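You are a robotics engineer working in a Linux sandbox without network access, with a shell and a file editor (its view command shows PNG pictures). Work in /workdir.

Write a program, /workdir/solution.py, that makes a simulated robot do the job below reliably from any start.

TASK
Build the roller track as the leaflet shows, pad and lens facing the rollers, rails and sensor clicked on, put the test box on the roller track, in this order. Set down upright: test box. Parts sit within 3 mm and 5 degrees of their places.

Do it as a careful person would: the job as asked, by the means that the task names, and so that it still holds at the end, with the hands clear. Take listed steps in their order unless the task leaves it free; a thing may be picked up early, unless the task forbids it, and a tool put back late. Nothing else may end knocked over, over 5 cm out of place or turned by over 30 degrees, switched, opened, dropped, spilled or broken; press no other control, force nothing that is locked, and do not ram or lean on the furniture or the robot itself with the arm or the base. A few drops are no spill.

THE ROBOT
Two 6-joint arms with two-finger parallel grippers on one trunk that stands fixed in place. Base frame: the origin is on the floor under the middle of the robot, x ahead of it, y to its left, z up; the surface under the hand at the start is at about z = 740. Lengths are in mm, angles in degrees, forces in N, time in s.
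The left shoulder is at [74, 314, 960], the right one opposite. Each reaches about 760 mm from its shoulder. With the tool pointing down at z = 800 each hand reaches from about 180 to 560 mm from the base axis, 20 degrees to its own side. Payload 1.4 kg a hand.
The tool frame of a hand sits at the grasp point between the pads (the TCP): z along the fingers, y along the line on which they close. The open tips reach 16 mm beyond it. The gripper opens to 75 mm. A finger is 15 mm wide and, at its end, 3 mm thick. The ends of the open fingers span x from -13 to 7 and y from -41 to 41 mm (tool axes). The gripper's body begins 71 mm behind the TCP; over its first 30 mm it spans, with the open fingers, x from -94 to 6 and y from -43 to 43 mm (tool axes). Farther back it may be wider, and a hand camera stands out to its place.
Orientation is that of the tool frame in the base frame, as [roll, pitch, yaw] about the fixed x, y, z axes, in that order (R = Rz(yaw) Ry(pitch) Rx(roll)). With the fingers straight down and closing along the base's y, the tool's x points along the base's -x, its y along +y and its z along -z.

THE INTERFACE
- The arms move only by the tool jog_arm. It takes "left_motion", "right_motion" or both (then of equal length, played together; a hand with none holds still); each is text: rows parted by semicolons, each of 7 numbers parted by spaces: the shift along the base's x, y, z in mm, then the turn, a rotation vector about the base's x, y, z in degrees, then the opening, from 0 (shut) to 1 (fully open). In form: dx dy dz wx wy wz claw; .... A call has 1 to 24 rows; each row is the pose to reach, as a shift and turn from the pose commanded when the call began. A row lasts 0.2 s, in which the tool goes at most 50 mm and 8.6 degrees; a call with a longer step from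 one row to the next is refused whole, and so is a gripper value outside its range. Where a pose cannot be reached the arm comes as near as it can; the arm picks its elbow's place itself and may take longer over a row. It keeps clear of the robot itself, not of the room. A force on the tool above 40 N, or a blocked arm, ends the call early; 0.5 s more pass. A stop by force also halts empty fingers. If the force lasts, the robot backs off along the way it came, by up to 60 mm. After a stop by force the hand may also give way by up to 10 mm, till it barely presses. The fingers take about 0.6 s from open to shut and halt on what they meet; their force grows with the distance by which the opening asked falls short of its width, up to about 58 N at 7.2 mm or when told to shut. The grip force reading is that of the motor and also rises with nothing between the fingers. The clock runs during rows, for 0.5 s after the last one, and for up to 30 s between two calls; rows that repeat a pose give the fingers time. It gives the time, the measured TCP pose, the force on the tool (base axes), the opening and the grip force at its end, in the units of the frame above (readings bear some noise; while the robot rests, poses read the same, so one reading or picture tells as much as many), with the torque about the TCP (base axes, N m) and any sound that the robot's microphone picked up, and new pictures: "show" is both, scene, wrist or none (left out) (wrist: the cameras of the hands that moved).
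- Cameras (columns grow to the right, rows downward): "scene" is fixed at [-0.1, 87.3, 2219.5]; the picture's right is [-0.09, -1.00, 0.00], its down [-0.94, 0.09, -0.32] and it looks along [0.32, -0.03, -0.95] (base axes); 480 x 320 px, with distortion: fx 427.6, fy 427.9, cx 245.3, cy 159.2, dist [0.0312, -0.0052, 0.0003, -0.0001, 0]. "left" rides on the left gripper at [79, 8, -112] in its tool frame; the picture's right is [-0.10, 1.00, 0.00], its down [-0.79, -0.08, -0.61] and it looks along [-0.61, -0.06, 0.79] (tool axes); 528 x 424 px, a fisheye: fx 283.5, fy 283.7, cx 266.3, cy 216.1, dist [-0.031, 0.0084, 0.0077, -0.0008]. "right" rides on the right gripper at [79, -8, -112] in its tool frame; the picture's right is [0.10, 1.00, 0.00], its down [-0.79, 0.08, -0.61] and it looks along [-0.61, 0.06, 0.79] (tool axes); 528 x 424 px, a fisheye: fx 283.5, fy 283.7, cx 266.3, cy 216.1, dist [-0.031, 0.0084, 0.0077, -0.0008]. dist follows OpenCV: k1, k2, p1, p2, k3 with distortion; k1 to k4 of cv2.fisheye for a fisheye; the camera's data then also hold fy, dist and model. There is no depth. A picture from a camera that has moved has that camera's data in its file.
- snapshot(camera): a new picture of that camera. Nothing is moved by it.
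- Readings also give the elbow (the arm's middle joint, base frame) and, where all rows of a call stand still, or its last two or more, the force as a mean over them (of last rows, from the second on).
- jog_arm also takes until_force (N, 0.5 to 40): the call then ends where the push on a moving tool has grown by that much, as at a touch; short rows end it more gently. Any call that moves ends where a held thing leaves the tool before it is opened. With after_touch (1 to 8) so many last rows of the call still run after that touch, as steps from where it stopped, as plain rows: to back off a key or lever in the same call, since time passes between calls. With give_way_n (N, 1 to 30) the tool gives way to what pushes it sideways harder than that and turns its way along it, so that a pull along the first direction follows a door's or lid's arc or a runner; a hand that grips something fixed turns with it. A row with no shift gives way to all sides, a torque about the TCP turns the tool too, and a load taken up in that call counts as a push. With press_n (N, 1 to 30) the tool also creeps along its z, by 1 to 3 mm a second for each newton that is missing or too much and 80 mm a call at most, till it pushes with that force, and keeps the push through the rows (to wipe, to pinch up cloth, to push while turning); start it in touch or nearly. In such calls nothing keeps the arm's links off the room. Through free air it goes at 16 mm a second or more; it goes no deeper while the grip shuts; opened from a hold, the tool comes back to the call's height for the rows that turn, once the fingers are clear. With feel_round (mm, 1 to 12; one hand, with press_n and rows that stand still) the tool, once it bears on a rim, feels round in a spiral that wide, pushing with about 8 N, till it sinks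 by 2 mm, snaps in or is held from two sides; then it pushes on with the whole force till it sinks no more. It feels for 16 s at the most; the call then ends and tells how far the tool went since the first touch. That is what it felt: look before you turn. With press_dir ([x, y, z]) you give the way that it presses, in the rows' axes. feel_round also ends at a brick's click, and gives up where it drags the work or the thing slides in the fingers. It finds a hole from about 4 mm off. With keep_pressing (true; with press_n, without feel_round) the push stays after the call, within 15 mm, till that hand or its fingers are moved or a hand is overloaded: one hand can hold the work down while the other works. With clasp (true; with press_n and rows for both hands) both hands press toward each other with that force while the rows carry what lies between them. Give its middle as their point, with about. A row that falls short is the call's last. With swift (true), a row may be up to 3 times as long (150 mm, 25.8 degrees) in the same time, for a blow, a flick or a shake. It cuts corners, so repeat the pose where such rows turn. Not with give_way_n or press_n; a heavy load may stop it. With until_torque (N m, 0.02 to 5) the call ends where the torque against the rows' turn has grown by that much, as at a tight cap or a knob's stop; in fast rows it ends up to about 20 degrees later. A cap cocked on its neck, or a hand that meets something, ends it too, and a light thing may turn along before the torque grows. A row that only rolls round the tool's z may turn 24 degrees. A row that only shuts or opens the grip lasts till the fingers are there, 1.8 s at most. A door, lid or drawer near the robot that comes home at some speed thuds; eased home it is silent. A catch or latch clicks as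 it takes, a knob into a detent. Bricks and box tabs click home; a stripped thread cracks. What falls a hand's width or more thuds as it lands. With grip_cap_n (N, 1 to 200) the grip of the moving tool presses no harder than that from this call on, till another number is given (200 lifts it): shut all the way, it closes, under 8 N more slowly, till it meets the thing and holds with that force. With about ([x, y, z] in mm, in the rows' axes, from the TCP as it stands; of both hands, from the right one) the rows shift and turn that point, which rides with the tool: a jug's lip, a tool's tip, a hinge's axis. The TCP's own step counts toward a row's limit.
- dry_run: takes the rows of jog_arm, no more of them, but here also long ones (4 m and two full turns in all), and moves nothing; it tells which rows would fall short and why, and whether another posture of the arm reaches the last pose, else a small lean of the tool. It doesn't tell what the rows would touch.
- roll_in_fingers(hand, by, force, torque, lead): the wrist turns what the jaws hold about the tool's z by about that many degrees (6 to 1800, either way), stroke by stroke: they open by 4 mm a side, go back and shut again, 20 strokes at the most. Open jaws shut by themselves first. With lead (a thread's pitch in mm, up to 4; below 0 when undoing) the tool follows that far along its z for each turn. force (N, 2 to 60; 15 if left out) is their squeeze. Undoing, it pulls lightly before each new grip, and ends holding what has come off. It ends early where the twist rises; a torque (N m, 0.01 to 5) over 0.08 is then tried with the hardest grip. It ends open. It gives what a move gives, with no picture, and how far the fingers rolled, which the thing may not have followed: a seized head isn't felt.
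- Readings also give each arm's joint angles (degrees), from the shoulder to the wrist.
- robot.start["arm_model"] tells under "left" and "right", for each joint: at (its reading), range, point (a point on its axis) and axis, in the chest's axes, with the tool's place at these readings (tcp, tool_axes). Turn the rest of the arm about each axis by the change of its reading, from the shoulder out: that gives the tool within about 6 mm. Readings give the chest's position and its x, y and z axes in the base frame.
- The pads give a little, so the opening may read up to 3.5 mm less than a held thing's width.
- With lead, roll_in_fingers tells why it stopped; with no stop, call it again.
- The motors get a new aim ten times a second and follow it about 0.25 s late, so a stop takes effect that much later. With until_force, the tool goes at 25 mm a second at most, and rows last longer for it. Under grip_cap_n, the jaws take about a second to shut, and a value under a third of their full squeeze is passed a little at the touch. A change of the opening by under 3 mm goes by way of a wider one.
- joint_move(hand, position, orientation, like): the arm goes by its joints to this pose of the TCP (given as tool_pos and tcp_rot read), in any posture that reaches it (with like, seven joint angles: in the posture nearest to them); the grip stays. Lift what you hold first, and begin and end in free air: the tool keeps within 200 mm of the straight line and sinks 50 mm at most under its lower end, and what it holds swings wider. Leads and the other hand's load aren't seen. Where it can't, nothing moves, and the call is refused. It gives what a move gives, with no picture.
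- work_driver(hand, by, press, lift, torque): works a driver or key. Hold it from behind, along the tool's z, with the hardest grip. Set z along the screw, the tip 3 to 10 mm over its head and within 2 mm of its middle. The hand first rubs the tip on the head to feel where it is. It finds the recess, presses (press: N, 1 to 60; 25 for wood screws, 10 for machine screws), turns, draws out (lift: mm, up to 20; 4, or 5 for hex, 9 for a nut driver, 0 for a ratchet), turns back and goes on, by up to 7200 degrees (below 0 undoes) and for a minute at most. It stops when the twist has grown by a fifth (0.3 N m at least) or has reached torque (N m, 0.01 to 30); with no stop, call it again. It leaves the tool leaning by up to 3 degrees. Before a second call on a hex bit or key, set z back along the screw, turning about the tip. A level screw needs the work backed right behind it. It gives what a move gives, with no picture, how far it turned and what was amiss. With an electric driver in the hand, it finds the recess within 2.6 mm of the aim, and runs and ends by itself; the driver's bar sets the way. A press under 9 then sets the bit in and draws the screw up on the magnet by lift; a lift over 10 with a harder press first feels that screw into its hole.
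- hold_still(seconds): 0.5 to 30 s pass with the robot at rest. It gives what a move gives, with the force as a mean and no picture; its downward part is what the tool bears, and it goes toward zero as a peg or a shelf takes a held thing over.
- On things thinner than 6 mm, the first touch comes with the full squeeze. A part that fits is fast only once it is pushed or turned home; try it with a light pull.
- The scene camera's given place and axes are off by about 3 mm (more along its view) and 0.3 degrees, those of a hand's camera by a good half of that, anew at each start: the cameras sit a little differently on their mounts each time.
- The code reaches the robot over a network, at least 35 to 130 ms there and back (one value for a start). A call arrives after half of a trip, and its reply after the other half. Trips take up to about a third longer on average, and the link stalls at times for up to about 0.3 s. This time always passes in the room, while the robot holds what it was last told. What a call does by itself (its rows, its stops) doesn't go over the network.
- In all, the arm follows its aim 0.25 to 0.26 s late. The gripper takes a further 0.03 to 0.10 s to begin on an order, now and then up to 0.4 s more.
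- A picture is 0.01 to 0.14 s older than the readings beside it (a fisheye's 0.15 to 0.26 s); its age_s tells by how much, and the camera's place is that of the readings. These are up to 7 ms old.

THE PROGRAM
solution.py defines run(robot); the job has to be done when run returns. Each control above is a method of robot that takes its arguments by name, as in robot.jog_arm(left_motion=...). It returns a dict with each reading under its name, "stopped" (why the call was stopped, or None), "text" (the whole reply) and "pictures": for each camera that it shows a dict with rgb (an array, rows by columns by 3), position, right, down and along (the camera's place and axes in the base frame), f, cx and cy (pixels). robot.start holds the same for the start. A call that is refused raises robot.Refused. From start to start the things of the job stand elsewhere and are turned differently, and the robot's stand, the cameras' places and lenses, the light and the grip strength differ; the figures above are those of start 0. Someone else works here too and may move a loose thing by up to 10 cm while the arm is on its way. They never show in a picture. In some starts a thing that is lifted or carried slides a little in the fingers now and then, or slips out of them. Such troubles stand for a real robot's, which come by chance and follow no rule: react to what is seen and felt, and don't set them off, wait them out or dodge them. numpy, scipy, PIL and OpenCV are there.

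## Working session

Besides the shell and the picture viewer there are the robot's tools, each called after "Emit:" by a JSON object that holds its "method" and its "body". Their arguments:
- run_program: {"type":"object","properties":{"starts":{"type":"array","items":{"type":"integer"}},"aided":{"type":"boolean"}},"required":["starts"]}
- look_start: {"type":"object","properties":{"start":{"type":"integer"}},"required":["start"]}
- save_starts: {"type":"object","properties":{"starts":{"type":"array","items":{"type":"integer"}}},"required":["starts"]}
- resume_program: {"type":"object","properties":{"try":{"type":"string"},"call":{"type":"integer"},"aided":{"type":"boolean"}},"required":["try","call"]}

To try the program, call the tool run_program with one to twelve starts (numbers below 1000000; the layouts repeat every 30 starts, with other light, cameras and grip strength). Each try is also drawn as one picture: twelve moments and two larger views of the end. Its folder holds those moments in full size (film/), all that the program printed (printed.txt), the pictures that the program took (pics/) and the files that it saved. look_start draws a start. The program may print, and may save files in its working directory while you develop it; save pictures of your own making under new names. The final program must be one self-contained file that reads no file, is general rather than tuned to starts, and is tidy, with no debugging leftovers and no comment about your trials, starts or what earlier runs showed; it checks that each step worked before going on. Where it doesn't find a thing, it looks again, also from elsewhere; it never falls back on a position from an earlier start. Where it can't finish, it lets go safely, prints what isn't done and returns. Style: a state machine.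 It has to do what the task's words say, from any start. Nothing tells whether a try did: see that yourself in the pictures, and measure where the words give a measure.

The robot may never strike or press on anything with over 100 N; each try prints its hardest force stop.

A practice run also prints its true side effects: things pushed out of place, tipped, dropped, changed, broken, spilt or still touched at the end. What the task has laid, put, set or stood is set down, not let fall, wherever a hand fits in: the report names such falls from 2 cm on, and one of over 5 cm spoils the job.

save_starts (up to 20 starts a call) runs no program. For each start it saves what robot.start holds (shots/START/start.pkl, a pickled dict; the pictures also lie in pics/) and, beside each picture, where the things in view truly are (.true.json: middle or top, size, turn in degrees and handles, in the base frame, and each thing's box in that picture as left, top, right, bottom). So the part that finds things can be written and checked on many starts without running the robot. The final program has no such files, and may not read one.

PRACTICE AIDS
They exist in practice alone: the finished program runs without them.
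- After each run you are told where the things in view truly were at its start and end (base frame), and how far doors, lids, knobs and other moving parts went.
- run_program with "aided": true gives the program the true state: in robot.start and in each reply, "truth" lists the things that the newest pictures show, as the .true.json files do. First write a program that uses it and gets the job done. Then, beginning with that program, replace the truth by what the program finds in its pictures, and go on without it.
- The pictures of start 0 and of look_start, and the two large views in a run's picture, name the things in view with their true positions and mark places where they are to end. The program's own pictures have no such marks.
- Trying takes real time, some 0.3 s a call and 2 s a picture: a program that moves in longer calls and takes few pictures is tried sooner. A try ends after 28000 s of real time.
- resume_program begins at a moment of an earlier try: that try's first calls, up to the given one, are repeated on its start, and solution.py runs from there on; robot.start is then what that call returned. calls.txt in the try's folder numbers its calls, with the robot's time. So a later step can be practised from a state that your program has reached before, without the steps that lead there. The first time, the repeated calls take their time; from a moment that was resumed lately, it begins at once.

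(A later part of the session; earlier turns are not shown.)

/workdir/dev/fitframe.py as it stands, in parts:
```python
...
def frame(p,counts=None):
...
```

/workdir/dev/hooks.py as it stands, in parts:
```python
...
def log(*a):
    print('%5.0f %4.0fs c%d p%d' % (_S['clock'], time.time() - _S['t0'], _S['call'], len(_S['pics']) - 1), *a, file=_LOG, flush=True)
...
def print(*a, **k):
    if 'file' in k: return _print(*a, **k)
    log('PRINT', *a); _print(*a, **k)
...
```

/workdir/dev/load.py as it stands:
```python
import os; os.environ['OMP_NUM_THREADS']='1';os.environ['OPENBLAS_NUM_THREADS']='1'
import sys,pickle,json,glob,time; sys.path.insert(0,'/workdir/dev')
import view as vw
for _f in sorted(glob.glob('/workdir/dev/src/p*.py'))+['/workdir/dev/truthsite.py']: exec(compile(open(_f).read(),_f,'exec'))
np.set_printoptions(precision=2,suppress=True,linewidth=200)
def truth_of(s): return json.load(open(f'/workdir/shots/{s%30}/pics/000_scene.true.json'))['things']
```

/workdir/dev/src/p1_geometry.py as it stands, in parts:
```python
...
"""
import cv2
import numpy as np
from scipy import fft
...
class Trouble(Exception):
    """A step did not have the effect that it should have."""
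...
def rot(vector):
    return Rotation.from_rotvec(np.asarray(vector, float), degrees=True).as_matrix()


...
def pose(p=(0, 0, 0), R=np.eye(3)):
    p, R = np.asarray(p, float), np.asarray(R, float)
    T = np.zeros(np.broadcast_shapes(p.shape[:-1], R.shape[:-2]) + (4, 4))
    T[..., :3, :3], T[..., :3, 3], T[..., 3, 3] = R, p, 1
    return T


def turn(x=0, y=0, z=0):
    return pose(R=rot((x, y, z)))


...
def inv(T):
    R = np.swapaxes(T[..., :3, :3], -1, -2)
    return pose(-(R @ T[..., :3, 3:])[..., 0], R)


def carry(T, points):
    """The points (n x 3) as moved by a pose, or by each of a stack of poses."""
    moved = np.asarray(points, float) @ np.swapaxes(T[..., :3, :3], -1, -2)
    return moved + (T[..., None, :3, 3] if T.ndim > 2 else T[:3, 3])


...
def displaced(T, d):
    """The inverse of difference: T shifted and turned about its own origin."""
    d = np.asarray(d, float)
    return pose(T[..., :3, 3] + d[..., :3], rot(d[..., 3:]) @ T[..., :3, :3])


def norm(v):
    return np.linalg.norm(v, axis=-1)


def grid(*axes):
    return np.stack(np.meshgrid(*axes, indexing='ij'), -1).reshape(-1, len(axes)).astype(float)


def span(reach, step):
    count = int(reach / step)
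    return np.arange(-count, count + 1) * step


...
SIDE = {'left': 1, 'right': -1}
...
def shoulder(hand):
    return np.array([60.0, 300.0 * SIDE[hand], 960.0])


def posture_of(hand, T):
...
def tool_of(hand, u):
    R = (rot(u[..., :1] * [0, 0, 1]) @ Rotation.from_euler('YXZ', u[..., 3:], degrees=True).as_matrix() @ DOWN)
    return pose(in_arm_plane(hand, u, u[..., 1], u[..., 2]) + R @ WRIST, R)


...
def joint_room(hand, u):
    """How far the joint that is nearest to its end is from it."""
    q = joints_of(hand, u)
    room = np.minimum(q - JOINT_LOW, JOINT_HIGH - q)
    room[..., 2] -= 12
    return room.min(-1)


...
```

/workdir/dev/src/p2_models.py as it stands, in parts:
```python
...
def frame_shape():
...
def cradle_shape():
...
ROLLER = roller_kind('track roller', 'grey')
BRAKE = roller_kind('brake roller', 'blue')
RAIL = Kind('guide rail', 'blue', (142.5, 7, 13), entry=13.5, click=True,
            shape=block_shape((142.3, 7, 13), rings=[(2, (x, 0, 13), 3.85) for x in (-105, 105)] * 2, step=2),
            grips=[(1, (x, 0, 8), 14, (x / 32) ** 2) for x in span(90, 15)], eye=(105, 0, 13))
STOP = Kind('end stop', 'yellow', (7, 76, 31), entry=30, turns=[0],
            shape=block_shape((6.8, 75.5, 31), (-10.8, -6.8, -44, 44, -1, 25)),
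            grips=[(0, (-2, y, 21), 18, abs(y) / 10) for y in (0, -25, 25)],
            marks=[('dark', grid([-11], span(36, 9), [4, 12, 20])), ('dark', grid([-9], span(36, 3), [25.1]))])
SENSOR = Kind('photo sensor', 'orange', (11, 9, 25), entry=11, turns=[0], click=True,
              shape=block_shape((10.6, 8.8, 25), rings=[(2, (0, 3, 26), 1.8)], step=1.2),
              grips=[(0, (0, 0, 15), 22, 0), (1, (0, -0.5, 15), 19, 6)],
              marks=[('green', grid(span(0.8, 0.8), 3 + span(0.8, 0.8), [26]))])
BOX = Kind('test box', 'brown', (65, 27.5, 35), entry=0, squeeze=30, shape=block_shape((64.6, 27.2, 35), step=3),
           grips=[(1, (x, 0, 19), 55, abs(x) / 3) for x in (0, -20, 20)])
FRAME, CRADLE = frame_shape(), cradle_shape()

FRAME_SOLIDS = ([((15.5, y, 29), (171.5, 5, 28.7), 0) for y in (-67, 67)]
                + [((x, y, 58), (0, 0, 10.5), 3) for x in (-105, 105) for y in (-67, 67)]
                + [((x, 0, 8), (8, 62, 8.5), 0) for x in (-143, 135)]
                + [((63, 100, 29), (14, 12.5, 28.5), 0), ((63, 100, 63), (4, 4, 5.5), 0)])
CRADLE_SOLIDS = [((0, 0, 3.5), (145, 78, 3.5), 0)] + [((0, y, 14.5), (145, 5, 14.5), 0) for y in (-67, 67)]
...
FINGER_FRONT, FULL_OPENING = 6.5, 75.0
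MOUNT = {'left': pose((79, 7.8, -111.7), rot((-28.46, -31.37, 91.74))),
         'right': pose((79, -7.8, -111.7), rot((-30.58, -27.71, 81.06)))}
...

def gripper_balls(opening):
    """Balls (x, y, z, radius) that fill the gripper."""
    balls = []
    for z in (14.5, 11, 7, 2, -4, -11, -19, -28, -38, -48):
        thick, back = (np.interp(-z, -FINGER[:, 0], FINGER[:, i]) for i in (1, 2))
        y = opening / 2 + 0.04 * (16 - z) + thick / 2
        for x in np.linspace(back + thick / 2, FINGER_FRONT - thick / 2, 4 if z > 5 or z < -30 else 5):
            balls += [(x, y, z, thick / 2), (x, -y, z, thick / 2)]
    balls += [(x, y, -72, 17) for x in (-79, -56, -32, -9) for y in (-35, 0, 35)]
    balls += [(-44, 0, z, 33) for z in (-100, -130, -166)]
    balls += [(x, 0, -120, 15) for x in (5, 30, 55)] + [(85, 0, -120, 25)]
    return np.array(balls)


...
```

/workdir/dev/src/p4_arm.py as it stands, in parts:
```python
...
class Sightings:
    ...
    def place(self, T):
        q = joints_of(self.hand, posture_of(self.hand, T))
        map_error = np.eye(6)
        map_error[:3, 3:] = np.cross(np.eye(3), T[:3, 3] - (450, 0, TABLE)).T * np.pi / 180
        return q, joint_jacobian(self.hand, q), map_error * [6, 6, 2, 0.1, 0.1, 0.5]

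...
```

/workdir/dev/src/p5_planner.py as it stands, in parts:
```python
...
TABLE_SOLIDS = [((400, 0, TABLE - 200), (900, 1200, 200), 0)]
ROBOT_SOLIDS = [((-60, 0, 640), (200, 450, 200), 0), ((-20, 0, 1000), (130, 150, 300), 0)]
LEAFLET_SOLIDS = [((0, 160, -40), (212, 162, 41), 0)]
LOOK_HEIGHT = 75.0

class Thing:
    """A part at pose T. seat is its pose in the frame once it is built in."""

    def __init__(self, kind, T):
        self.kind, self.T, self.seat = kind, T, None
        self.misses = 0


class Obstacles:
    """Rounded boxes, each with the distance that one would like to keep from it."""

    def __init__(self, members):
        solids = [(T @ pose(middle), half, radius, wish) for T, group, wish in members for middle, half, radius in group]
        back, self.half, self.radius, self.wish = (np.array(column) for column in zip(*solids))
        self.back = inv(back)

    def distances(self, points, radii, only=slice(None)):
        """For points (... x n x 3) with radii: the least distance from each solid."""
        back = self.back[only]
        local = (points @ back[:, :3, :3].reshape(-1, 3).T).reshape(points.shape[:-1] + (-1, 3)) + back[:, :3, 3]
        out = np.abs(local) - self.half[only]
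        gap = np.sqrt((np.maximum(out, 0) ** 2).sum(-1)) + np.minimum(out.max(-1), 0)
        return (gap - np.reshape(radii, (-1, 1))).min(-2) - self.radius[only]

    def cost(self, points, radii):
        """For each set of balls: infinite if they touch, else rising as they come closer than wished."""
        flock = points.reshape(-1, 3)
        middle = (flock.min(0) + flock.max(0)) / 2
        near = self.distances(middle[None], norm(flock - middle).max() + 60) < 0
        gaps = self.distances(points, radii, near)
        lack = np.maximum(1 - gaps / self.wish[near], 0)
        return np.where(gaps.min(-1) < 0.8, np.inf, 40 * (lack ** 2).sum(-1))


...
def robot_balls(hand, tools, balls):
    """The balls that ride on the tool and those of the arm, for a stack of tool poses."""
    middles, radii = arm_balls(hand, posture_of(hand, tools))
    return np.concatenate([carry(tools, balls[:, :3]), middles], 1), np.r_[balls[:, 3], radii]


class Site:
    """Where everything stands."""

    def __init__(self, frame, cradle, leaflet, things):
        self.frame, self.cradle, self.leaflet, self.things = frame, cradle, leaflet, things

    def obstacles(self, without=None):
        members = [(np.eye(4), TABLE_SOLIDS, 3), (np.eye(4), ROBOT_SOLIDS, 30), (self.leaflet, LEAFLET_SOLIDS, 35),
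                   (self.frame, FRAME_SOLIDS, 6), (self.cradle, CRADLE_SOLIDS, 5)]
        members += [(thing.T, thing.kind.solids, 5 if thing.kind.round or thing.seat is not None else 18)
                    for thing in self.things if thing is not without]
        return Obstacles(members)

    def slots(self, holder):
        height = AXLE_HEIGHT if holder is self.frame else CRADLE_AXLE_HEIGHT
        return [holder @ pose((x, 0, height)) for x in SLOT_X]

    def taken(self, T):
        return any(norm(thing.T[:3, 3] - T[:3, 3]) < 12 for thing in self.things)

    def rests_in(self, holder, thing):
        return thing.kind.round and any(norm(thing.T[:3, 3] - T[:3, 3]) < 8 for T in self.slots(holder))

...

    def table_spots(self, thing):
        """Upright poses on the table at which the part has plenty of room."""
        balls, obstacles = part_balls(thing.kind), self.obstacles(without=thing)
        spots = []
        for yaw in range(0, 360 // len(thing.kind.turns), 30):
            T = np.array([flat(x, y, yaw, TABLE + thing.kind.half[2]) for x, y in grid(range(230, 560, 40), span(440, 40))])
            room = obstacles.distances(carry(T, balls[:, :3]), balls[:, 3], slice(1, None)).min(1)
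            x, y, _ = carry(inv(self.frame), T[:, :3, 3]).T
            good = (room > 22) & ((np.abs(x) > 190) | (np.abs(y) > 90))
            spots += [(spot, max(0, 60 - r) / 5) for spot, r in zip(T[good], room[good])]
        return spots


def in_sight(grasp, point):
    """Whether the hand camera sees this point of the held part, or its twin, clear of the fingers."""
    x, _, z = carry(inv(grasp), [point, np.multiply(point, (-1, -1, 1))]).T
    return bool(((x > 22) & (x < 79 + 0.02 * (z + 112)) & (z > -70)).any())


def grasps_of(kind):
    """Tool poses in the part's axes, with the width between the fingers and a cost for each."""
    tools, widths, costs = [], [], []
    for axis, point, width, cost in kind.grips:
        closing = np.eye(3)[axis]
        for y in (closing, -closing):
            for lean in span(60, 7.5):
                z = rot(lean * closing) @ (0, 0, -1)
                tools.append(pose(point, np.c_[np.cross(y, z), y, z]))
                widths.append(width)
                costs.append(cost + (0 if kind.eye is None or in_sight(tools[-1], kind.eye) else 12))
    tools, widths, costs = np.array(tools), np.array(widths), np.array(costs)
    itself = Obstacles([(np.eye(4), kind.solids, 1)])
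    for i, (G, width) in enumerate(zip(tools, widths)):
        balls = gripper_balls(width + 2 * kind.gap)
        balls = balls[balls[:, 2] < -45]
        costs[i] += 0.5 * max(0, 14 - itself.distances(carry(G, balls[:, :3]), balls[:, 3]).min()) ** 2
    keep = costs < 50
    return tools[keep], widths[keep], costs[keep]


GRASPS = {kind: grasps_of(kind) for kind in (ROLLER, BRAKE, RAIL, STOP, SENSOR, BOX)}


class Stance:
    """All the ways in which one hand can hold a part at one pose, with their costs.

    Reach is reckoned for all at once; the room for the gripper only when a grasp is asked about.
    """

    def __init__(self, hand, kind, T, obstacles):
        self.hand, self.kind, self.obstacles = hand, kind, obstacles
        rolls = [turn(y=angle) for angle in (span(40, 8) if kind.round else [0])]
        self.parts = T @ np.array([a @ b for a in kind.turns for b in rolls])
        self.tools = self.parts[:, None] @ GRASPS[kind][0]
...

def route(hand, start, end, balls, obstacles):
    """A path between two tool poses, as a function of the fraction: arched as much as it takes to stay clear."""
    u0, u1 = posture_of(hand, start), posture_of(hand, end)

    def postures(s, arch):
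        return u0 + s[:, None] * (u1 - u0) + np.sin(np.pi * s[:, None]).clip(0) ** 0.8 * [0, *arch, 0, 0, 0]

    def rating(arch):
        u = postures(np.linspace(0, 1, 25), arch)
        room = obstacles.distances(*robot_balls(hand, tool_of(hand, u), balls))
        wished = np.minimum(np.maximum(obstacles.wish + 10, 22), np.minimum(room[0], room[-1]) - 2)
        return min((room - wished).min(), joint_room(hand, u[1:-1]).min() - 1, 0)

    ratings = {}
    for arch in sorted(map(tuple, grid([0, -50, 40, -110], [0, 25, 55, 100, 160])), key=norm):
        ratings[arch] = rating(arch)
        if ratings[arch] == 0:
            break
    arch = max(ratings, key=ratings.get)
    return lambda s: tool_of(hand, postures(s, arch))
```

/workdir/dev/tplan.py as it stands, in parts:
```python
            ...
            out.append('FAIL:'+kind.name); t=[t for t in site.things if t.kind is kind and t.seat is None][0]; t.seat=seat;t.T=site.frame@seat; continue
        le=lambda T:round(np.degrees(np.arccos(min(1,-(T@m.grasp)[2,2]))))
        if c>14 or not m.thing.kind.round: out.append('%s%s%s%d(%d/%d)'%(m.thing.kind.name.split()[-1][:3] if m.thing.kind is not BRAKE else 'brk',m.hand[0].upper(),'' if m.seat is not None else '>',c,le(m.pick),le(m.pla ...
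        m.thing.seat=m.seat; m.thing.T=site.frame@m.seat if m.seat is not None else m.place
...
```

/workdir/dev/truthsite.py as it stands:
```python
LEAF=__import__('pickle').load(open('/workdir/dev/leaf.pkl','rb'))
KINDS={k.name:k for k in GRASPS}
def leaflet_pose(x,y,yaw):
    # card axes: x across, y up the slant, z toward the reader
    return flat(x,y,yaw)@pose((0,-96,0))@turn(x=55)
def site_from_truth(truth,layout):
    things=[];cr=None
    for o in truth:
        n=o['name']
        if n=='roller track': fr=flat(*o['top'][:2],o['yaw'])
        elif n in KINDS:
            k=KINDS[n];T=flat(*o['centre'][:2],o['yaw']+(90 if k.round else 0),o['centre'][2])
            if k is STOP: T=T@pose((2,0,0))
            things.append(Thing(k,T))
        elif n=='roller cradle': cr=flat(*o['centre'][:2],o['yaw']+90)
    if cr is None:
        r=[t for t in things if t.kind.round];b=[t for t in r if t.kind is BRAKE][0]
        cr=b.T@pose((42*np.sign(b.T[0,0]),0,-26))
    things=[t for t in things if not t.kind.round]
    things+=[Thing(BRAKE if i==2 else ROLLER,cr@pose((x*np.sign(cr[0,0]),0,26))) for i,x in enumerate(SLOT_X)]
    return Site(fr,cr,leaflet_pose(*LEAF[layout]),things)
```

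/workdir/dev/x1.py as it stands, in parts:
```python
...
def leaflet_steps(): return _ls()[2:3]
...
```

```bash
cd /workdir/dev; python3 - <<'E'
p='/workdir/dev/src/p5_planner.py'
s=open(p).read()
a=s.index('def in_sight'); b=s.index('def route')
s=s[:a]+'''def in_sight(grasp, point):
    """Whether the hand camera sees this point of the held part, or its twin, clear of the fingers."""
    x, _, z = carry(inv(grasp), [point, np.multiply(point, (-1, -1, 1))]).T
    return bool(((x > 22) & (x < 79 + 0.02 * (z + 112)) & (z > -70)).any())


def grasps_of(kind):
    """Tool poses in the part's axes, with the width between the fingers and a cost for each."""
    tools, widths, costs = [], [], []
    itself = Obstacles([(np.eye(4), kind.solids, 1)])
    for axis, point, width, cost in kind.grips:
        closing, body = np.eye(3)[axis], gripper_balls(width + 2 * kind.gap)
        body = body[body[:, 2] < -45]
        for y in (closing, -closing):
            for lean in span(75, 7.5):
                z = rot(lean * closing) @ (0, 0, -1)
                G = pose(point, np.c_[np.cross(y, z), y, z])
                crowding = 0.5 * max(0, 14 - itself.distances(carry(G, body[:, :3]), body[:, 3]).min()) ** 2
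                if crowding < 50:
                    tools.append(G)
                    widths.append(width)
                    costs.append(cost + crowding + (0 if kind.eye is None or in_sight(G, kind.eye) else 12))
    return np.array(tools), np.array(widths), np.array(costs)


GRASPS = {kind: grasps_of(kind) for kind in STOCK}
PICK_TILTS = {0: 0, -11: 10, 11: 10, -22: 28, 22: 28}     # a loose part tips into slanted fingers; the cost of that


def backed(T, distance):
    """A tool pose drawn back the way that open fingers leave a part: upward, square to their closing line."""
    y = T[..., :3, 1]
    way = (0, 0, 1) - y * y[..., 2:]
    return pose(T[..., :3, 3] + distance * way / np.maximum(norm(way), 1e-6)[..., None], T[..., :3, :3])


class Stance:
    """All the ways in which one hand can hold a part at one pose, with their costs.

    Reach is reckoned for all at once; the room for the gripper only when a grasp is asked about.
    """

    def __init__(self, site, hand, thing, T, obstacles, tilts=None, grasps=None):
        self.hand, self.kind, self.obstacles = hand, thing.kind, obstacles
        self.grasps = grasps or GRASPS[thing.kind]
        tilts = {0: 0} if thing.kind.round or not tilts else tilts
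        rolls = [turn(y=angle) for angle in (span(40, 8) if thing.kind.round else [0])]
        upright = T @ np.array([a @ b for a in thing.kind.turns for b in rolls])[:, None] @ self.grasps[0]
        hinge = np.cross(upright[..., :3, 1], (0, 0, 1))
        self.tools = np.concatenate([displaced(upright.reshape(-1, 4, 4), np.c_[0 * hinge.reshape(-1, 3) + (0, 0, abs(tilt) / 6),
                                               tilt * hinge.reshape(-1, 3)]).reshape(upright.shape) for tilt in tilts])
        u = posture_of(hand, self.tools.reshape(-1, 4, 4))
        room = np.minimum(joint_room(hand, u), joint_room(hand, u + [0, 0, LOOK_HEIGHT, 0, 0, 0]) + 4).reshape(self.tools.shape[:2])
        lean = np.degrees(np.arccos(np.clip(-self.tools[..., 2, 2], -1, 1)))
        self.cost = np.where((room < 4) | (np.abs(self.tools[..., 2, 1]) > 0.7), np.inf,
                             np.maximum(25 - room, 0) ** 2 / 40 + (lean / 13) ** 2)
        self.cost += np.repeat(list(tilts.values()), len(upright))[:, None]
        for failed in site.shunned[hand]:
            turned = 3 - (self.tools[..., :3, :3] * failed[:3, :3]).sum((-1, -2))
            self.cost += 40 * np.exp(-(norm(self.tools[..., :3, 3] - failed[:3, 3]) / 30) ** 2 - turned / 0.06)
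        self.checked = np.zeros(self.cost.shape, bool)

    def tool(self, g):
        return self.tools[self.cost[:, g].argmin(), g]

    def firm(self, g):
        """Whether the cheapest way with grasp g was checked for room; if not, it is now."""
        t = self.cost[:, g].argmin()
        if self.checked[t, g]:
            return True
        balls = gripper_balls(min(self.grasps[1][g] + 2 * self.kind.gap, FULL_OPENING))
        way = np.array([backed(self.tools[t, g], distance) for distance in (0, 15, 40)])
        self.cost[t, g] += self.obstacles.cost(*robot_balls(self.hand, way, balls)).max()
        self.checked[t, g] = True
        return False


class Move:
    """One pick and place. It ends in a seat, or at a place from which the next move goes on."""

    def __init__(self, thing, start, end, seat):
        self.thing, self.hand, self.start, self.end, self.seat = thing, start.hand, start, end, seat
        self.grasp = self.width = self.opening = self.pick = self.place = None

    def totals(self):
        return self.start.cost.min(0) + self.end.cost.min(0) + self.end.grasps[2]

    def bound(self):
        return self.totals().min()

    def settle(self, limit):
        """Chooses the grasp and gives its cost, or infinity if that is not below the limit.

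        grasp is the tool in the axes of the held part, pick the tool in those of the part as it lies now.
        """
        while True:
            totals = self.totals()
            g = totals.argmin()
            if totals[g] >= limit:
                return np.inf
            if self.start.firm(g) and self.end.firm(g):
                break
        self.grasp, self.width = self.end.grasps[0][g], self.end.grasps[1][g]
        self.opening = min(self.width + 2 * self.thing.kind.gap, FULL_OPENING)
        self.pick, self.place = inv(self.thing.T) @ self.start.tool(g), self.end.tool(g) @ inv(self.grasp)
        return totals[g]


def cheapest(chains, limit=1000.0):
    """Of chains (extra cost, moves) the first move of the cheapest, and the chain's cost."""
    best = None
    bounds = [extra + sum(move.bound() for move in moves) for extra, moves in chains]
    for i in np.argsort(bounds):
        if bounds[i] >= limit:
            break
        total, moves = chains[i]
        for k, move in enumerate(moves):
            total += move.settle(limit - total - sum(later.bound() for later in moves[k + 1:]))
            if total >= limit:
                break
        else:
            best, limit = moves[0], total
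    return best, limit


REGRASP_COST = 30.0


def plan_move(site, things, seat, aside=False):
    """The next move that brings one of the things to the seat; with aside, only to a free spot."""
    direct, stances = [], {}
    for thing in things:
        obstacles = site.obstacles(without=thing)
        starts = [Stance(site, hand, thing, thing.T, obstacles, PICK_TILTS) for hand in SIDE]
        ends = [Stance(site, hand, thing, site.frame @ seat, obstacles) for hand in SIDE]
        stances[thing] = starts, ends
        direct += [(8.0 * thing.misses, [Move(thing, start, end, seat)]) for start, end in zip(starts, ends)]
    best, limit = cheapest([] if aside else direct)
    if limit < REGRASP_COST:
        return best, limit
    thing = min(things, key=lambda t: min(start.cost.min() for start in stances[t][0]) + 8.0 * t.misses)
    starts, ends = stances[thing]
    chains = []
    for T, crowding in site.spots(thing):
        there = [Stance(site, hand, thing, T, starts[0].obstacles) for hand in SIDE]
        crowding += REGRASP_COST + (norm(T[:3, 3] - thing.T[:3, 3]) + norm(T[:2, 3] - site.frame[:2, 3])) / 200
        chains += [(crowding, [Move(thing, starts[i], there[i], None), Move(thing, there[j], ends[j], seat)])
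                   for i in (0, 1) for j in (0, 1)]
    detour, cost = cheapest(chains, limit)
    return (detour, cost) if detour else (best, limit)


def plan_ending(site, move, held, places):
    """The move as it can end with the part as it is held, at one of the places (pose, cost, seat); or None."""
    obstacles, grasps = site.obstacles(without=move.thing), (inv(held)[None], np.array([move.width]), np.zeros(1))
    ends = [(Stance(site, move.hand, move.thing, T, obstacles, grasps=grasps), cost, seat) for T, cost, seat in places]
    return cheapest([(cost, [Move(move.thing, end, end, seat)]) for end, cost, seat in ends])[0]


def viewpoint(site, point, distance, hands=tuple(SIDE), unlike=()):
    """The hand and the tool pose from which a hand camera has a steep, free view of a point."""
    options = []
    for hand in hands:
        toward = point - shoulder(hand)
        R = tool_of(hand, grid([np.degrees(np.arctan2(toward[1], toward[0]))], [0], [0], range(-30, 61, 15), [0], span(100, 20)))
        rays = R[:, :3, :3] @ (-0.21, 0, 0.978)
        tools = pose(point - distance * rays - R[:, :3, :3] @ MOUNT[hand][:3, 3], R[:, :3, :3])
        u = posture_of(hand, tools)
        costs = (60 * (1 + rays[:, 2]) + np.maximum(20 - joint_room(hand, u), 0) ** 2 / 10 + np.abs(u[:, 5]) / 50
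                 + sum(30 * np.exp(-(norm(rays - ray) / 0.3) ** 2) for ray in unlike)
                 + site.obstacles(wary=30).cost(*robot_balls(hand, tools, gripper_balls(FULL_OPENING))))
        options += [(cost, hand, T) for cost, T, room in zip(costs, tools, joint_room(hand, u)) if room > 3 and cost < np.inf]
    if not options:
        raise Trouble('there is no place to look from')
    return min(options, key=lambda option: option[0])[1:]


'''+s[b:]
a=s.index('class Thing'); b=s.index('class Obstacles')
s=s[:a]+'''class Thing:
    """A part at pose T. seat is its pose in the frame once it is built in."""

    def __init__(self, kind, T):
        self.kind, self.T, self.seat = kind, T, None
        self.facing_known, self.misses = not kind.marks, 0


'''+s[b:]
a=s.index('class Site'); b=s.index('    def slots')
s=s[:a]+'''class Site:
    """Where everything stands, and the tool poses at which a hand has had trouble."""

    def __init__(self):
        self.frame = self.cradle = self.leaflet = None
        self.things, self.shunned = [], {hand: [] for hand in SIDE}

    def obstacles(self, without=None, wary=0):
        members = [(np.eye(4), TABLE_SOLIDS, 3), (np.eye(4), ROBOT_SOLIDS, 40), (self.leaflet, LEAFLET_SOLIDS, 35),
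                   (self.frame, FRAME_SOLIDS, 6), (self.cradle, CRADLE_SOLIDS, 5)]
        members += [(thing.T, thing.kind.solids, 5 if thing.kind.round or thing.seat is not None else 18)
                    for thing in self.things if thing is not without]
        return Obstacles([(T, solids, wish + wary) for T, solids, wish in members if T is not None])

'''+s[b:]
s=s.replace('''    def table_spots(self, thing):
        """Upright poses on the table at which the part has plenty of room."""
''','''    def spots(self, thing):
        """Poses at which a part can be put by, each with a cost for the lack of room there."""
        if thing.kind.round:
            return [(T, 0) for holder in (self.frame, self.cradle) for T in self.slots(holder) if not self.taken(T)]
''').replace("grid(range(230, 560, 40), span(440, 40))","grid(range(240, 560, 50), span(450, 50))")
s=s.replace("ROBOT_SOLIDS = [((-60, 0, 640), (200, 450, 200), 0)","ROBOT_SOLIDS = [((-50, 0, 645), (200, 450, 200), 0)")
open(p,'w').write(s)

p='/workdir/dev/src/p2_models.py'
s=open(p).read()
s=s.replace("grips=[(1, (x, 0, 8), 14, (x / 32) ** 2) for x in span(90, 15)]","grips=[(1, (x, 0, 8), 14, (x / 28) ** 2) for x in span(120, 15)]")
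s=s.replace("grips=[(0, (-2, y, 21), 18, abs(y) / 10) for y in (0, -25, 25)],","grips=[(0, (-2, y, 21), 18, abs(y) / 10) for y in (0, -25, 25)] + [(0, (0, y, 21), 14, 25) for y in (-64, 64)],")
s=s.replace("FRAME, CRADLE = frame_shape(), cradle_shape()","STOCK = {ROLLER: 6, BRAKE: 1, RAIL: 2, STOP: 1, SENSOR: 1, BOX: 1}\nFRAME, CRADLE = frame_shape(), cradle_shape()")
s=s.replace("def gripper_balls(opening):","@lru_cache(None)\ndef gripper_balls(opening):")
open(p,'w').write(s)
p='/workdir/dev/src/p1_geometry.py'
s=open(p).read().replace('"""\nimport cv2','"""\nfrom functools import lru_cache\n\nimport cv2')
open(p,'w').write(s)
p='/workdir/dev/truthsite.py'
s=open(p).read().replace("    return Site(fr,cr,leaflet_pose(*LEAF[layout]),things)","    s=Site(); s.frame,s.cradle,s.leaflet,s.things=fr,cr,leaflet_pose(*LEAF[layout]),things; return s")
open(p,'w').write(s)
p='/workdir/dev/tplan.py'
s=open(p).read()
s=s.replace("le=lambda T:round(np.degrees(np.arccos(min(1,-(T@m.grasp)[2,2]))))","le=lambda T:'%d%s'%(round(np.degrees(np.arccos(min(1,-T[2,2])))),'t%d'%round(np.degrees(np.arcsin(abs(T[2,1])))) if abs(T[2,1])>.05 else '')")
s=s.replace("(%d/%d)","(%s/%s)").replace("le(m.pick),le(m.place)","le(m.thing.T@m.pick),le(m.place@m.grasp)")
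open(p,'w').write(s)
E
(python3 tplan.py $(seq 0 14) > /tmp/p1 & python3 tplan.py $(seq 15 29) > /tmp/p2; wait; cat /tmp/p1 /tmp/p2)
```

```text
0 12 7s raiL35(45/45) raiL1(8/8) stoR2(15/15) senR36(46t11/45) boxR31(45/45)
1 12 2s brkL14(23/24t8) raiR9(23/23) raiR17(11t11/0) stoR8(23/23) senR8(23/23) boxR3(15/15)
2 12 14s FAIL:guide rail raiL2(8/8) stoR55(61t11/60) FAIL:photo sensor boxL37(46t11/45)
3 12 2s raiL7(23/23) raiL8(8/8) stoR2(15/15) senR19(0/0) boxR3(8/8)
4 14 5s senR>35(0/0) raiR7(8/8) raiL19(13t11/8) stoR>35(8/8) stoR0(0/0) senR2(15/15) boxR0(8/8)
5 13 3s raiR6(15/15) raiR1(0/0) stoR>36(8/8) stoR2(0/0) senR16(38/38) boxR2(8/8)
6 13 2s stoR>38(0/0) raiR6(15/15) raiR1(0/0) stoR4(7/8) senR18(30/30) boxR2(8/8)
7 15 7s senL>58(8/8) rolL14(24t24/8t8) raiL28(23/23) raiL1(0/0) stoR>41(15/15) stoR5(15/15) senL23(38/38) boxR>37(0/0) boxL4(8/8)
8 12 1s brkL14(23/24t8) raiR9(23/23) raiR2(0/0) stoR0(0/0) senR7(23/23) boxR3(15/15)
9 12 4s raiL4(15/15) raiL38(11t11/0) stoR3(0/0) senR22(23/23) boxR2(15/15)
10 14 6s raiL30(23/23) raiL1(0/0) stoR5(15/15) senL>117(43t22/37) senL23(37/38) boxR>38(0/0) boxL4(8/8)
11 14 6s stoL>49(23/23) raiR46(30/30) raiL2(8/8) stoR2(8/8) senR>51(8/8) senR19(38/38) boxR17(38/38)
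12 12 1s raiR5(7/8) raiR1(0/0) stoR0(0/0) senR27(39t11/38) boxR1(8/8)
13 12 4s brkL24(38t8/38t8) raiR33(30/30) raiR1(8/8) stoR16(19t11/15) senR30(39t11/38) boxR11(30/30)
14 12 1s raiL12(30/30) raiR1(8/8) stoR2(15/15) senR23(32t11/30) boxR6(23/23)
15 14 6s stoL>40(8/8) raiL38(30/30) raiL2(8/8) stoR2(8/8) senR>57(8/7) senR19(37/38) boxR17(38/38)
16 13 7s raiR42(30/30) raiL2(8/8) stoR>36(0/0) stoR4(8/8) FAIL:photo sensor boxR17(37/38)
17 14 6s senR>55(8/8) rolL>44(17t8/15) brkL22(38/38t8) raiR35(30/30) raiR1(8/8) stoR0(8/8) senR16(38/38) boxR11(30/30)
18 13 3s senR>43(0/0) brkL14(23/24t8) raiR9(23/23) raiR1(0/0) stoR6(8/8) senR7(23/23) boxR6(23/23)
19 12 2s raiL46(53/53) raiL2(8/8) stoR1(8/8) senR20(38/38) boxR23(38/38)
20 13 5s raiL8(23/23) raiL10(8/8) stoR>33(0/0) stoR0(8/8) senR42(30/30) boxR11(30/30)
21 15 8s senL>57(8/8) raiL30(23/23) raiL1(0/0) stoR5(15/15) senR>54(0/0) senL23(38/38) boxR>43(23/23) boxL4(8/8)
22 13 3s raiR5(8/8) raiR1(0/0) stoR0(0/0) senR>50(23/22) senR4(15/15) boxR1(8/8)
23 14 4s brkL14(22/24t8) raiR9(23/23) raiL30(32t11/30) stoR>34(8/8) stoR0(0/0) senR>39(8/7) senR7(22/23) boxR3(15/15)
24 13 5s raiR4(8/8) raiR21(15/15) stoR0(0/0) senR>38(15/15) senR2(15/15) boxR0(8/8)
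25 13 3s senR>75(13t11/7) raiL33(30/30) raiL1(8/8) stoR2(15/15) senR26(45/45) boxR25(45/45)
26 13 3s senR>49(8/8) brkL14(23/24t8) raiR9(23/23) raiR1(0/0) stoR0(0/0) senR7(23/23) boxR9(15/15)
27 13 3s brkL14(23/24t8) raiR9(23/23) raiR1(0/0) stoR0(0/0) senR>44(0/0) senR7(22/23) boxR3(15/15)
28 14 4s senL>51(7/8) raiL8(23/23) raiR2(8/8) stoR>32(0/0) stoR0(8/8) senR17(38/38) boxR11(30/30)
29 13 9s raiL3(0/0) raiL62(22t22/0) stoR0(8/8) senR>99(25t11/23) senR16(38/38) boxL11(13t11/8)
```

```bash
cd /workdir/dev; cat > m.py <<'E'
from load import *
def build(site,upto):
    for kind,seats in leaflet_steps()[:upto]:
        for seat in seats:
            t=[t for t in site.things if t.kind is kind and t.seat is None][0]; t.seat=seat;t.T=site.frame@seat
def report(site,t,T,tilts):
    ob=site.obstacles(without=t)
    for h in SIDE:
        st=Stance(site,h,t,T,ob,tilts); n=np.isfinite(st.cost).sum()
        m=Move(t,st,st,None); c=m.settle(2000)
        out=[h,n,c/2]
        if c<2000: T_=t.T@m.pick; out+=[T_[:3,2],T_[:3,1],posture_of(h,T_).round(),joint_room(h,posture_of(h,T_))]
        elif n:
            st=Stance(site,h,t,T,ob,tilts); best=None
            for a,g in zip(*np.nonzero(np.isfinite(st.cost))):
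                d=ob.distances(*robot_balls(h,st.tools[a,g][None],gripper_balls(42)))[0]
                if best is None or d.min()>best[0]: best=(d.min(),inv(ob.back[d.argmin()])[:3,3],st.tools[a,g][:3,2],st.tools[a,g][:3,1])
            out+=best
        print('   ',*out)
for s in (2,10,16,29):
  for upto in (0,4):
    site=site_from_truth(truth_of(s),s); build(site,upto); t=[t for t in site.things if t.kind is SENSOR][0]
    print(s,upto,'pick',t.T[:2,3],site.leaflet[:2,3]); report(site,t,t.T,PICK_TILTS)
  print(s,'place'); report(site,t,site.frame@pose((63,100,83)),None)
E
python3 m.py
```

```text
2 0 pick [ 548. -211.] [727.6 235.4]
    left 6 57.52154633295714 [ 0.29 -0.84 -0.46] [0.92 0.11 0.37] [-43. 583. -64. -59. -25. -39.] 16.7377723789605
    right 132 1.3313609467455696 [ 0.26  0.03 -0.97] [-0.12  0.99  0.  ] [ 10. 496.  -8. -15.  -1.  -3.] 41.616897467453036
2 4 pick [ 548. -211.] [727.6 235.4]
    left 6 inf -11.56671116471989 [400.  -0. 540.] [ 0.25 -0.9  -0.35] [0.92 0.11 0.37]
    right 132 1.3313609467455696 [ 0.26  0.03 -0.97] [-0.12  0.99  0.  ] [ 10. 496.  -8. -15.  -1.  -3.] 41.616897467453036
2 place
    left 4 inf -1.4377777925016275 [488. 109. 811.] [ 0.79  0.   -0.61] [-0.  1.  0.]
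    right 2 inf -8.393635652387047 [488. 109. 811.] [ 0.92  0.   -0.38] [-0.  1.  0.]
10 0 pick [650.  37.] [741.62  89.66]
    left 24 16.57452070457796 [ 0.7  -0.06 -0.71] [0.09 1.   0.  ] [-27. 565. -31. -43.  15.  16.] 21.060742255540568
    right 19 35.500080928066055 [ 0.8   0.05 -0.6 ] [0.09 0.98 0.19] [ 34. 580. -45. -49. -24. -33.] 13.180704923423768
10 4 pick [650.  37.] [741.62  89.66]
    left 24 50.507114875072304 [ 0.58 -0.35 -0.74] [ 0.08  0.92 -0.37] [-20. 565. -29. -42.  -7.  26.] 20.36144808075381
    right 19 inf -4.771771222285 [572. 109. 811.] [ 0.26  0.85 -0.46] [-0.92  0.08 -0.37]
10 place
    left 8 11.982248520710064 [ 0.71  0.   -0.71] [-0.  1.  0.] [-29. 524.  27. -41.  20.  21.] 40.592834664684695
    right 5 40.147560691541116 [-0.    0.97 -0.26] [-1. -0.  0.] [ 20. 579. -36. -52.  65.  36.] 15.979887302813623
16 0 pick [645. -38.] [735.57  68.34]
    left 20 80.92203385290324 [ 0.55 -0.61 -0.56] [ 0.49  0.79 -0.37] [-25. 575. -50. -53. -19.  13.] 20.458691776097034
    right 34 inf -1.847224857475826 [605. -54. 769.] [ 0.57  0.36 -0.74] [-0.79  0.49 -0.37]
16 4 pick [645. -38.] [735.57  68.34]
    left 20 inf -11.56671116471989 [400.  -0. 540.] [ 0.71 -0.61 -0.35] [ 0.49  0.79 -0.37]
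    right 34 inf -11.34609709043723 [605. -54. 769.] [ 0.67 -0.07 -0.74] [0.49 0.79 0.37]
16 place
    left 5 inf 2.5 [572.   -6.5 769. ] [ 0.   -0.97 -0.26] [1. 0. 0.]
    right 8 11.404166401999827 [ 0.61  0.   -0.79] [-0.  1.  0.] [ 27. 538.  37. -34. -16. -22.] 27.15522967012545
29 0 pick [ 209. -151.] [632.85 -13.31]
    left 106 71.94202841770552 [-0.08 -0.17 -0.98] [ 0.4   0.9  -0.19] [-65. 484. -15.  -7.  -8.  42.] 39.802996295557335
    right 175 46.98643532509263 [-0.42 -0.01 -0.91] [-0.4  -0.9   0.19] [ 43. 250. -11.  19.  16. 114.] 4.176603501340296
29 4 pick [ 209. -151.] [632.85 -13.31]
    left 106 71.94202841770552 [-0.08 -0.17 -0.98] [ 0.4   0.9  -0.19] [-65. 484. -15.  -7.  -8.  42.] 39.802996295557335
    right 175 46.98643532509263 [-0.42 -0.01 -0.91] [-0.4  -0.9   0.19] [ 43. 250. -11.  19.  16. 114.] 4.176603501340296
29 place
    left 24 2.995562130177516 [ 0.38  0.   -0.92] [-0.  1.  0.] [-31. 493.  48. -20.  11.  29.] 40.442394671547156
    right 12 8.321005917159763 [ 0.61  0.   -0.79] [-0.  1.  0.] [ 42. 513.  37. -30. -24. -36.] 38.19331651029789
```

```bash
cd /workdir/dev; python3 - <<'E'
p='/workdir/dev/src/p5_planner.py'
s=open(p).read()
a=s.index('PICK_TILTS ='); b=s.index('def backed')
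s=s[:a]+'''

def slants_of(kind):
    """A loose part tips and turns into fingers that close askew: the (tilt, twist, cost) that it allows."""
    tilts, twists = [0] if kind.round else span(22, 11), span(28, 14) if kind is SENSOR else [0]
    return [(tilt, twist, np.hypot(tilt, 0.7 * twist) ** 1.5 / 3.7) for tilt in tilts for twist in twists]


'''+s[b:]
a=s.index("    def __init__(self, site, hand, thing, T, obstacles"); b=s.index("        for failed in site.shunned")
s=s[:a]+'''    def __init__(self, site, hand, thing, T, obstacles, slants=((0, 0, 0),), grasps=None):
        self.hand, self.kind, self.obstacles = hand, thing.kind, obstacles
        self.grasps = grasps or GRASPS[thing.kind]
        rolls = [turn(y=angle) for angle in (span(40, 8) if thing.kind.round else [0])]
        square = (T @ np.array([a @ b for a in thing.kind.turns for b in rolls])[:, None] @ self.grasps[0]).reshape(-1, 4, 4)
        hinge, up = np.cross(square[:, :3, 1], (0, 0, 1)), np.tile((0, 0, 1), (len(square), 1))
        tools = np.concatenate([displaced(square, np.c_[abs(tilt) / 6 * up, tilt * hinge + twist * up]) for tilt, twist, _ in slants])
        u = posture_of(hand, tools)
        room = np.minimum(joint_room(hand, u), joint_room(hand, u + [0, 0, LOOK_HEIGHT, 0, 0, 0]) + 4)
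        lean = np.degrees(np.arccos(np.clip(-tools[:, 2, 2], -1, 1)))
        cost = np.maximum(25 - room, 0) ** 2 / 40 + (lean / 13) ** 2 + np.repeat([slant[2] for slant in slants], len(square))
        cost[(room < 4) | (np.abs(tools[:, 2, 1]) > 0.7)] = np.inf
        self.tools, self.cost = tools.reshape(-1, len(self.grasps[0]), 4, 4), cost.reshape(-1, len(self.grasps[0]))
'''+s[b:]
s=s.replace("obstacles, PICK_TILTS)","obstacles, slants_of(thing.kind))")
s=s.replace("for lean in span(75, 7.5):","for lean in span(75, 3.75 if kind is SENSOR else 7.5):")
open(p,'w').write(s)
p='/workdir/dev/src/p2_models.py'
s=open(p).read()
s=s.replace("grips=[(0, (0, 0, 15), 22, 0), (1, (0, -0.5, 15), 19, 6)],","grips=[(axis, (0, 0, z), width, 4 * axis + (z - 9) / 2) for axis, width in ((0, 22), (1, 18)) for z in (9, 18)],")
open(p,'w').write(s)
E
sed -i 's/PICK_TILTS/slants_of(SENSOR)/; s/83)),None)/83)),[(0,0,0)])/' m.py; python3 m.py
```

```text
2 0 pick [ 548. -211.] [727.6 235.4]
    left 174 57.01850711292117 [ 0.29 -0.84 -0.46] [0.92 0.11 0.37] [-43. 583. -61. -59. -25. -39.] 17.160911370719603
    right 2687 0.7488905325443798 [ 0.19  0.02 -0.98] [-0.12  0.99  0.  ] [ 10. 507. -14. -11.  -1.  -3.] 33.608622774364136
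2 4 pick [ 548. -211.] [727.6 235.4]
    left 174 inf 4.412293090463663 [400.  -0. 540.] [ 0.39 -0.81 -0.44] [ 0.75  0.55 -0.36]
    right 2687 0.7488905325443798 [ 0.19  0.02 -0.98] [-0.12  0.99  0.  ] [ 10. 507. -14. -11.  -1.  -3.] 33.608622774364136
2 place
    left 16 21.97284737850052 [ 0.75  0.   -0.66] [-0.  1.  0.] [-27. 560.  24. -45.  20.  19.] 22.523853448225232
    right 8 inf -8.393635652387047 [488. 109. 811.] [ 0.92  0.   -0.38] [-0.  1.  0.]
10 0 pick [650.  37.] [741.62  89.66]
    left 538 15.316695658371033 [ 0.7  -0.06 -0.71] [0.09 1.   0.  ] [-27. 565. -37. -43.  15.  16.] 21.097042418394793
    right 329 33.74465690956133 [ 0.84  0.03 -0.55] [0.09 0.98 0.19] [ 34. 574. -49. -53. -26. -32.] 21.056585459241425
10 4 pick [650.  37.] [741.62  89.66]
    left 538 45.46620803297891 [ 0.58 -0.35 -0.74] [ 0.08  0.92 -0.37] [-21. 565. -26. -42.  -7.  26.] 20.12690730683307
    right 329 inf -4.004051475986699 [572. 109. 811.] [ 0.24  0.88 -0.41] [-0.92  0.08 -0.37]
10 place
    left 30 10.06841715976331 [ 0.66  0.   -0.75] [-0.  1.  0.] [-28. 533.  26. -38.  18.  22.] 33.96703626203171
    right 16 42.186142528504725 [-0.    0.97 -0.26] [-1. -0.  0.] [ 20. 579. -33. -52.  65.  36.] 15.46649843802819
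16 0 pick [645. -38.] [735.57  68.34]
    left 365 54.6573114014902 [ 0.66 -0.46 -0.6 ] [ 0.28  0.89 -0.37] [-27. 569. -42. -53.  -6.  23.] 24.65562174543104
    right 618 28.870526165389684 [ 0.58  0.37 -0.72] [-0.68  0.71 -0.19] [ 24. 556. -26. -43.   6.  22.] 27.60346696835085
16 4 pick [645. -38.] [735.57  68.34]
    left 365 inf -4.598933195326161 [505.  -33.  783.5] [ 0.67 -0.29 -0.68] [ 0.04  0.93 -0.36]
    right 618 64.95162383865753 [ 0.59  0.27 -0.76] [0.04 0.93 0.36] [ 22. 561. -23. -41.   2. -32.] 21.818698151025146
16 place
    left 16 52.04475335660555 [ 0.79  0.   -0.61] [-0.  1.  0.] [-39. 565.  17. -45.  30.  26.] 19.62443130980136
    right 31 10.06841715976331 [ 0.66  0.   -0.75] [-0.  1.  0.] [ 28. 529.  26. -38. -18. -22.] 36.15420898688512
29 0 pick [ 209. -151.] [632.85 -13.31]
    left 2776 50.13038333838281 [-0.44 -0.03 -0.9 ] [ 0.07 -1.    0.  ] [ -68.  485.   -8.    9.  -25. -110.] 7.876237338555228
    right 3552 42.64336812696523 [-0.44  0.13 -0.89] [-0.61 -0.77  0.19] [ 39. 247.  -9.  16.  22. 104.] 14.36440490038025
29 4 pick [ 209. -151.] [632.85 -13.31]
    left 2776 50.13038333838281 [-0.44 -0.03 -0.9 ] [ 0.07 -1.    0.  ] [ -68.  485.   -8.    9.  -25. -110.] 7.876237338555228
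    right 3552 42.64336812696523 [-0.44  0.13 -0.89] [-0.61 -0.77  0.19] [ 39. 247.  -9.  16.  22. 104.] 14.36440490038025
29 place
    left 96 2.328809102762696 [ 0.32  0.   -0.95] [-0.  1.  0.] [-30. 502.  44. -16.   9.  29.] 33.89202876435559
    right 47 7.1195939810331685 [ 0.56  0.   -0.83] [-0.  1.  0.] [ 42. 521.  35. -27. -22. -36.] 32.123458880530045
```

```bash
cd /workdir/dev; cat > m.py <<'E'
from load import *
L=pickle.load(open('/workdir/runs/007_start4/log.pkl','rb'))[2]
import re,collections
c=collections.Counter(re.sub(r'-?[\d.]+','#',x[-1] if isinstance(x[-1],str) else str(x[-1]))[:420] for x in L)
for k,n in c.most_common(7): print(n,k)
E
python3 m.py; tail -5 ../runs/009_start24/log.txt | cut -c1-400; cat e5.py | tail -18
```

```text
204 every row is in reach
45 right hand would fall short: row # (row #: the arm would meet the robot's body; short by # mm and # degrees; no clear posture reaches the last pose from here; it does with the tool turned by [#, #, #] degrees about the base axes)
36 right hand would fall short: row # (row #: the arm would meet the robot's body; short by # mm and # degrees; no clear posture reaches the last pose from here)
13 right hand would fall short: row #, # (row #: the arm would meet the robot's body; short by # mm and # degrees; no clear posture reaches the last pose from here)
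1 right hand would fall short: row # (row #: joint # at its end (# is at the shoulder); short by # mm and # degrees; another posture of the arm reaches the last pose)
1 right hand would fall short: row #, # (row #: the arm would meet the robot's body; short by # mm and # degrees; no clear posture reaches the last pose from here; it does with the tool turned by [#, #, #] degrees about the base axes)
  368  666s c269 p108    fit n312 0.84 of 236 [-0.4  3.1 -2.  -0.2 -0.3 -0.6]
  368  666s c269 p108 STATE grasp
  370  667s c270 p108 PRINT grasp: the right arm stopped: out of reach
  370  667s c270 p108 STATE recover
  370  667s c270 p108 END
        last=robot.hold_still(seconds=2)
        log.append((h,q.copy(),joints_of(h,posture_of(h,rd(h))),last[h+'_wrist_force']))
        if h=='left': last=jm(h,pose((130,530*s,1000),rot((0,0,60*s))@DOWN))
    dr=[]
    if robot.start['left_tool_pos'] and N_DRY:
      h='right'; T0=tool_at(h,q)
      for i in range(N_DRY):
        T=pose((rs.uniform(150,270),rs.uniform(-520,60),rs.uniform(760,920)),rot((0,0,rs.uniform(-130,130)))@rot((0,-rs.uniform(-30,30),0))@DOWN)
        u=posture_of(h,T)
        if joint_room(h,u)<3: continue
        u0=posture_of(h,T0); u1=u.copy(); u1[1]=max(u[1],330); u1[2]+=40
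        P=tool_of(h,np.array([u0+(u1-u0)*k/4 for k in range(1,5)]+[u]))
        try: r=robot.dry_run(right_motion=rows(difference(T0,P)))
        except robot.Refused as e: print(e); continue
        dr.append((T,r['text']))
    pickle.dump((log,sc,dr),open('log.pkl','wb'))
    print('\n'*3000)
N_DRY=400
```

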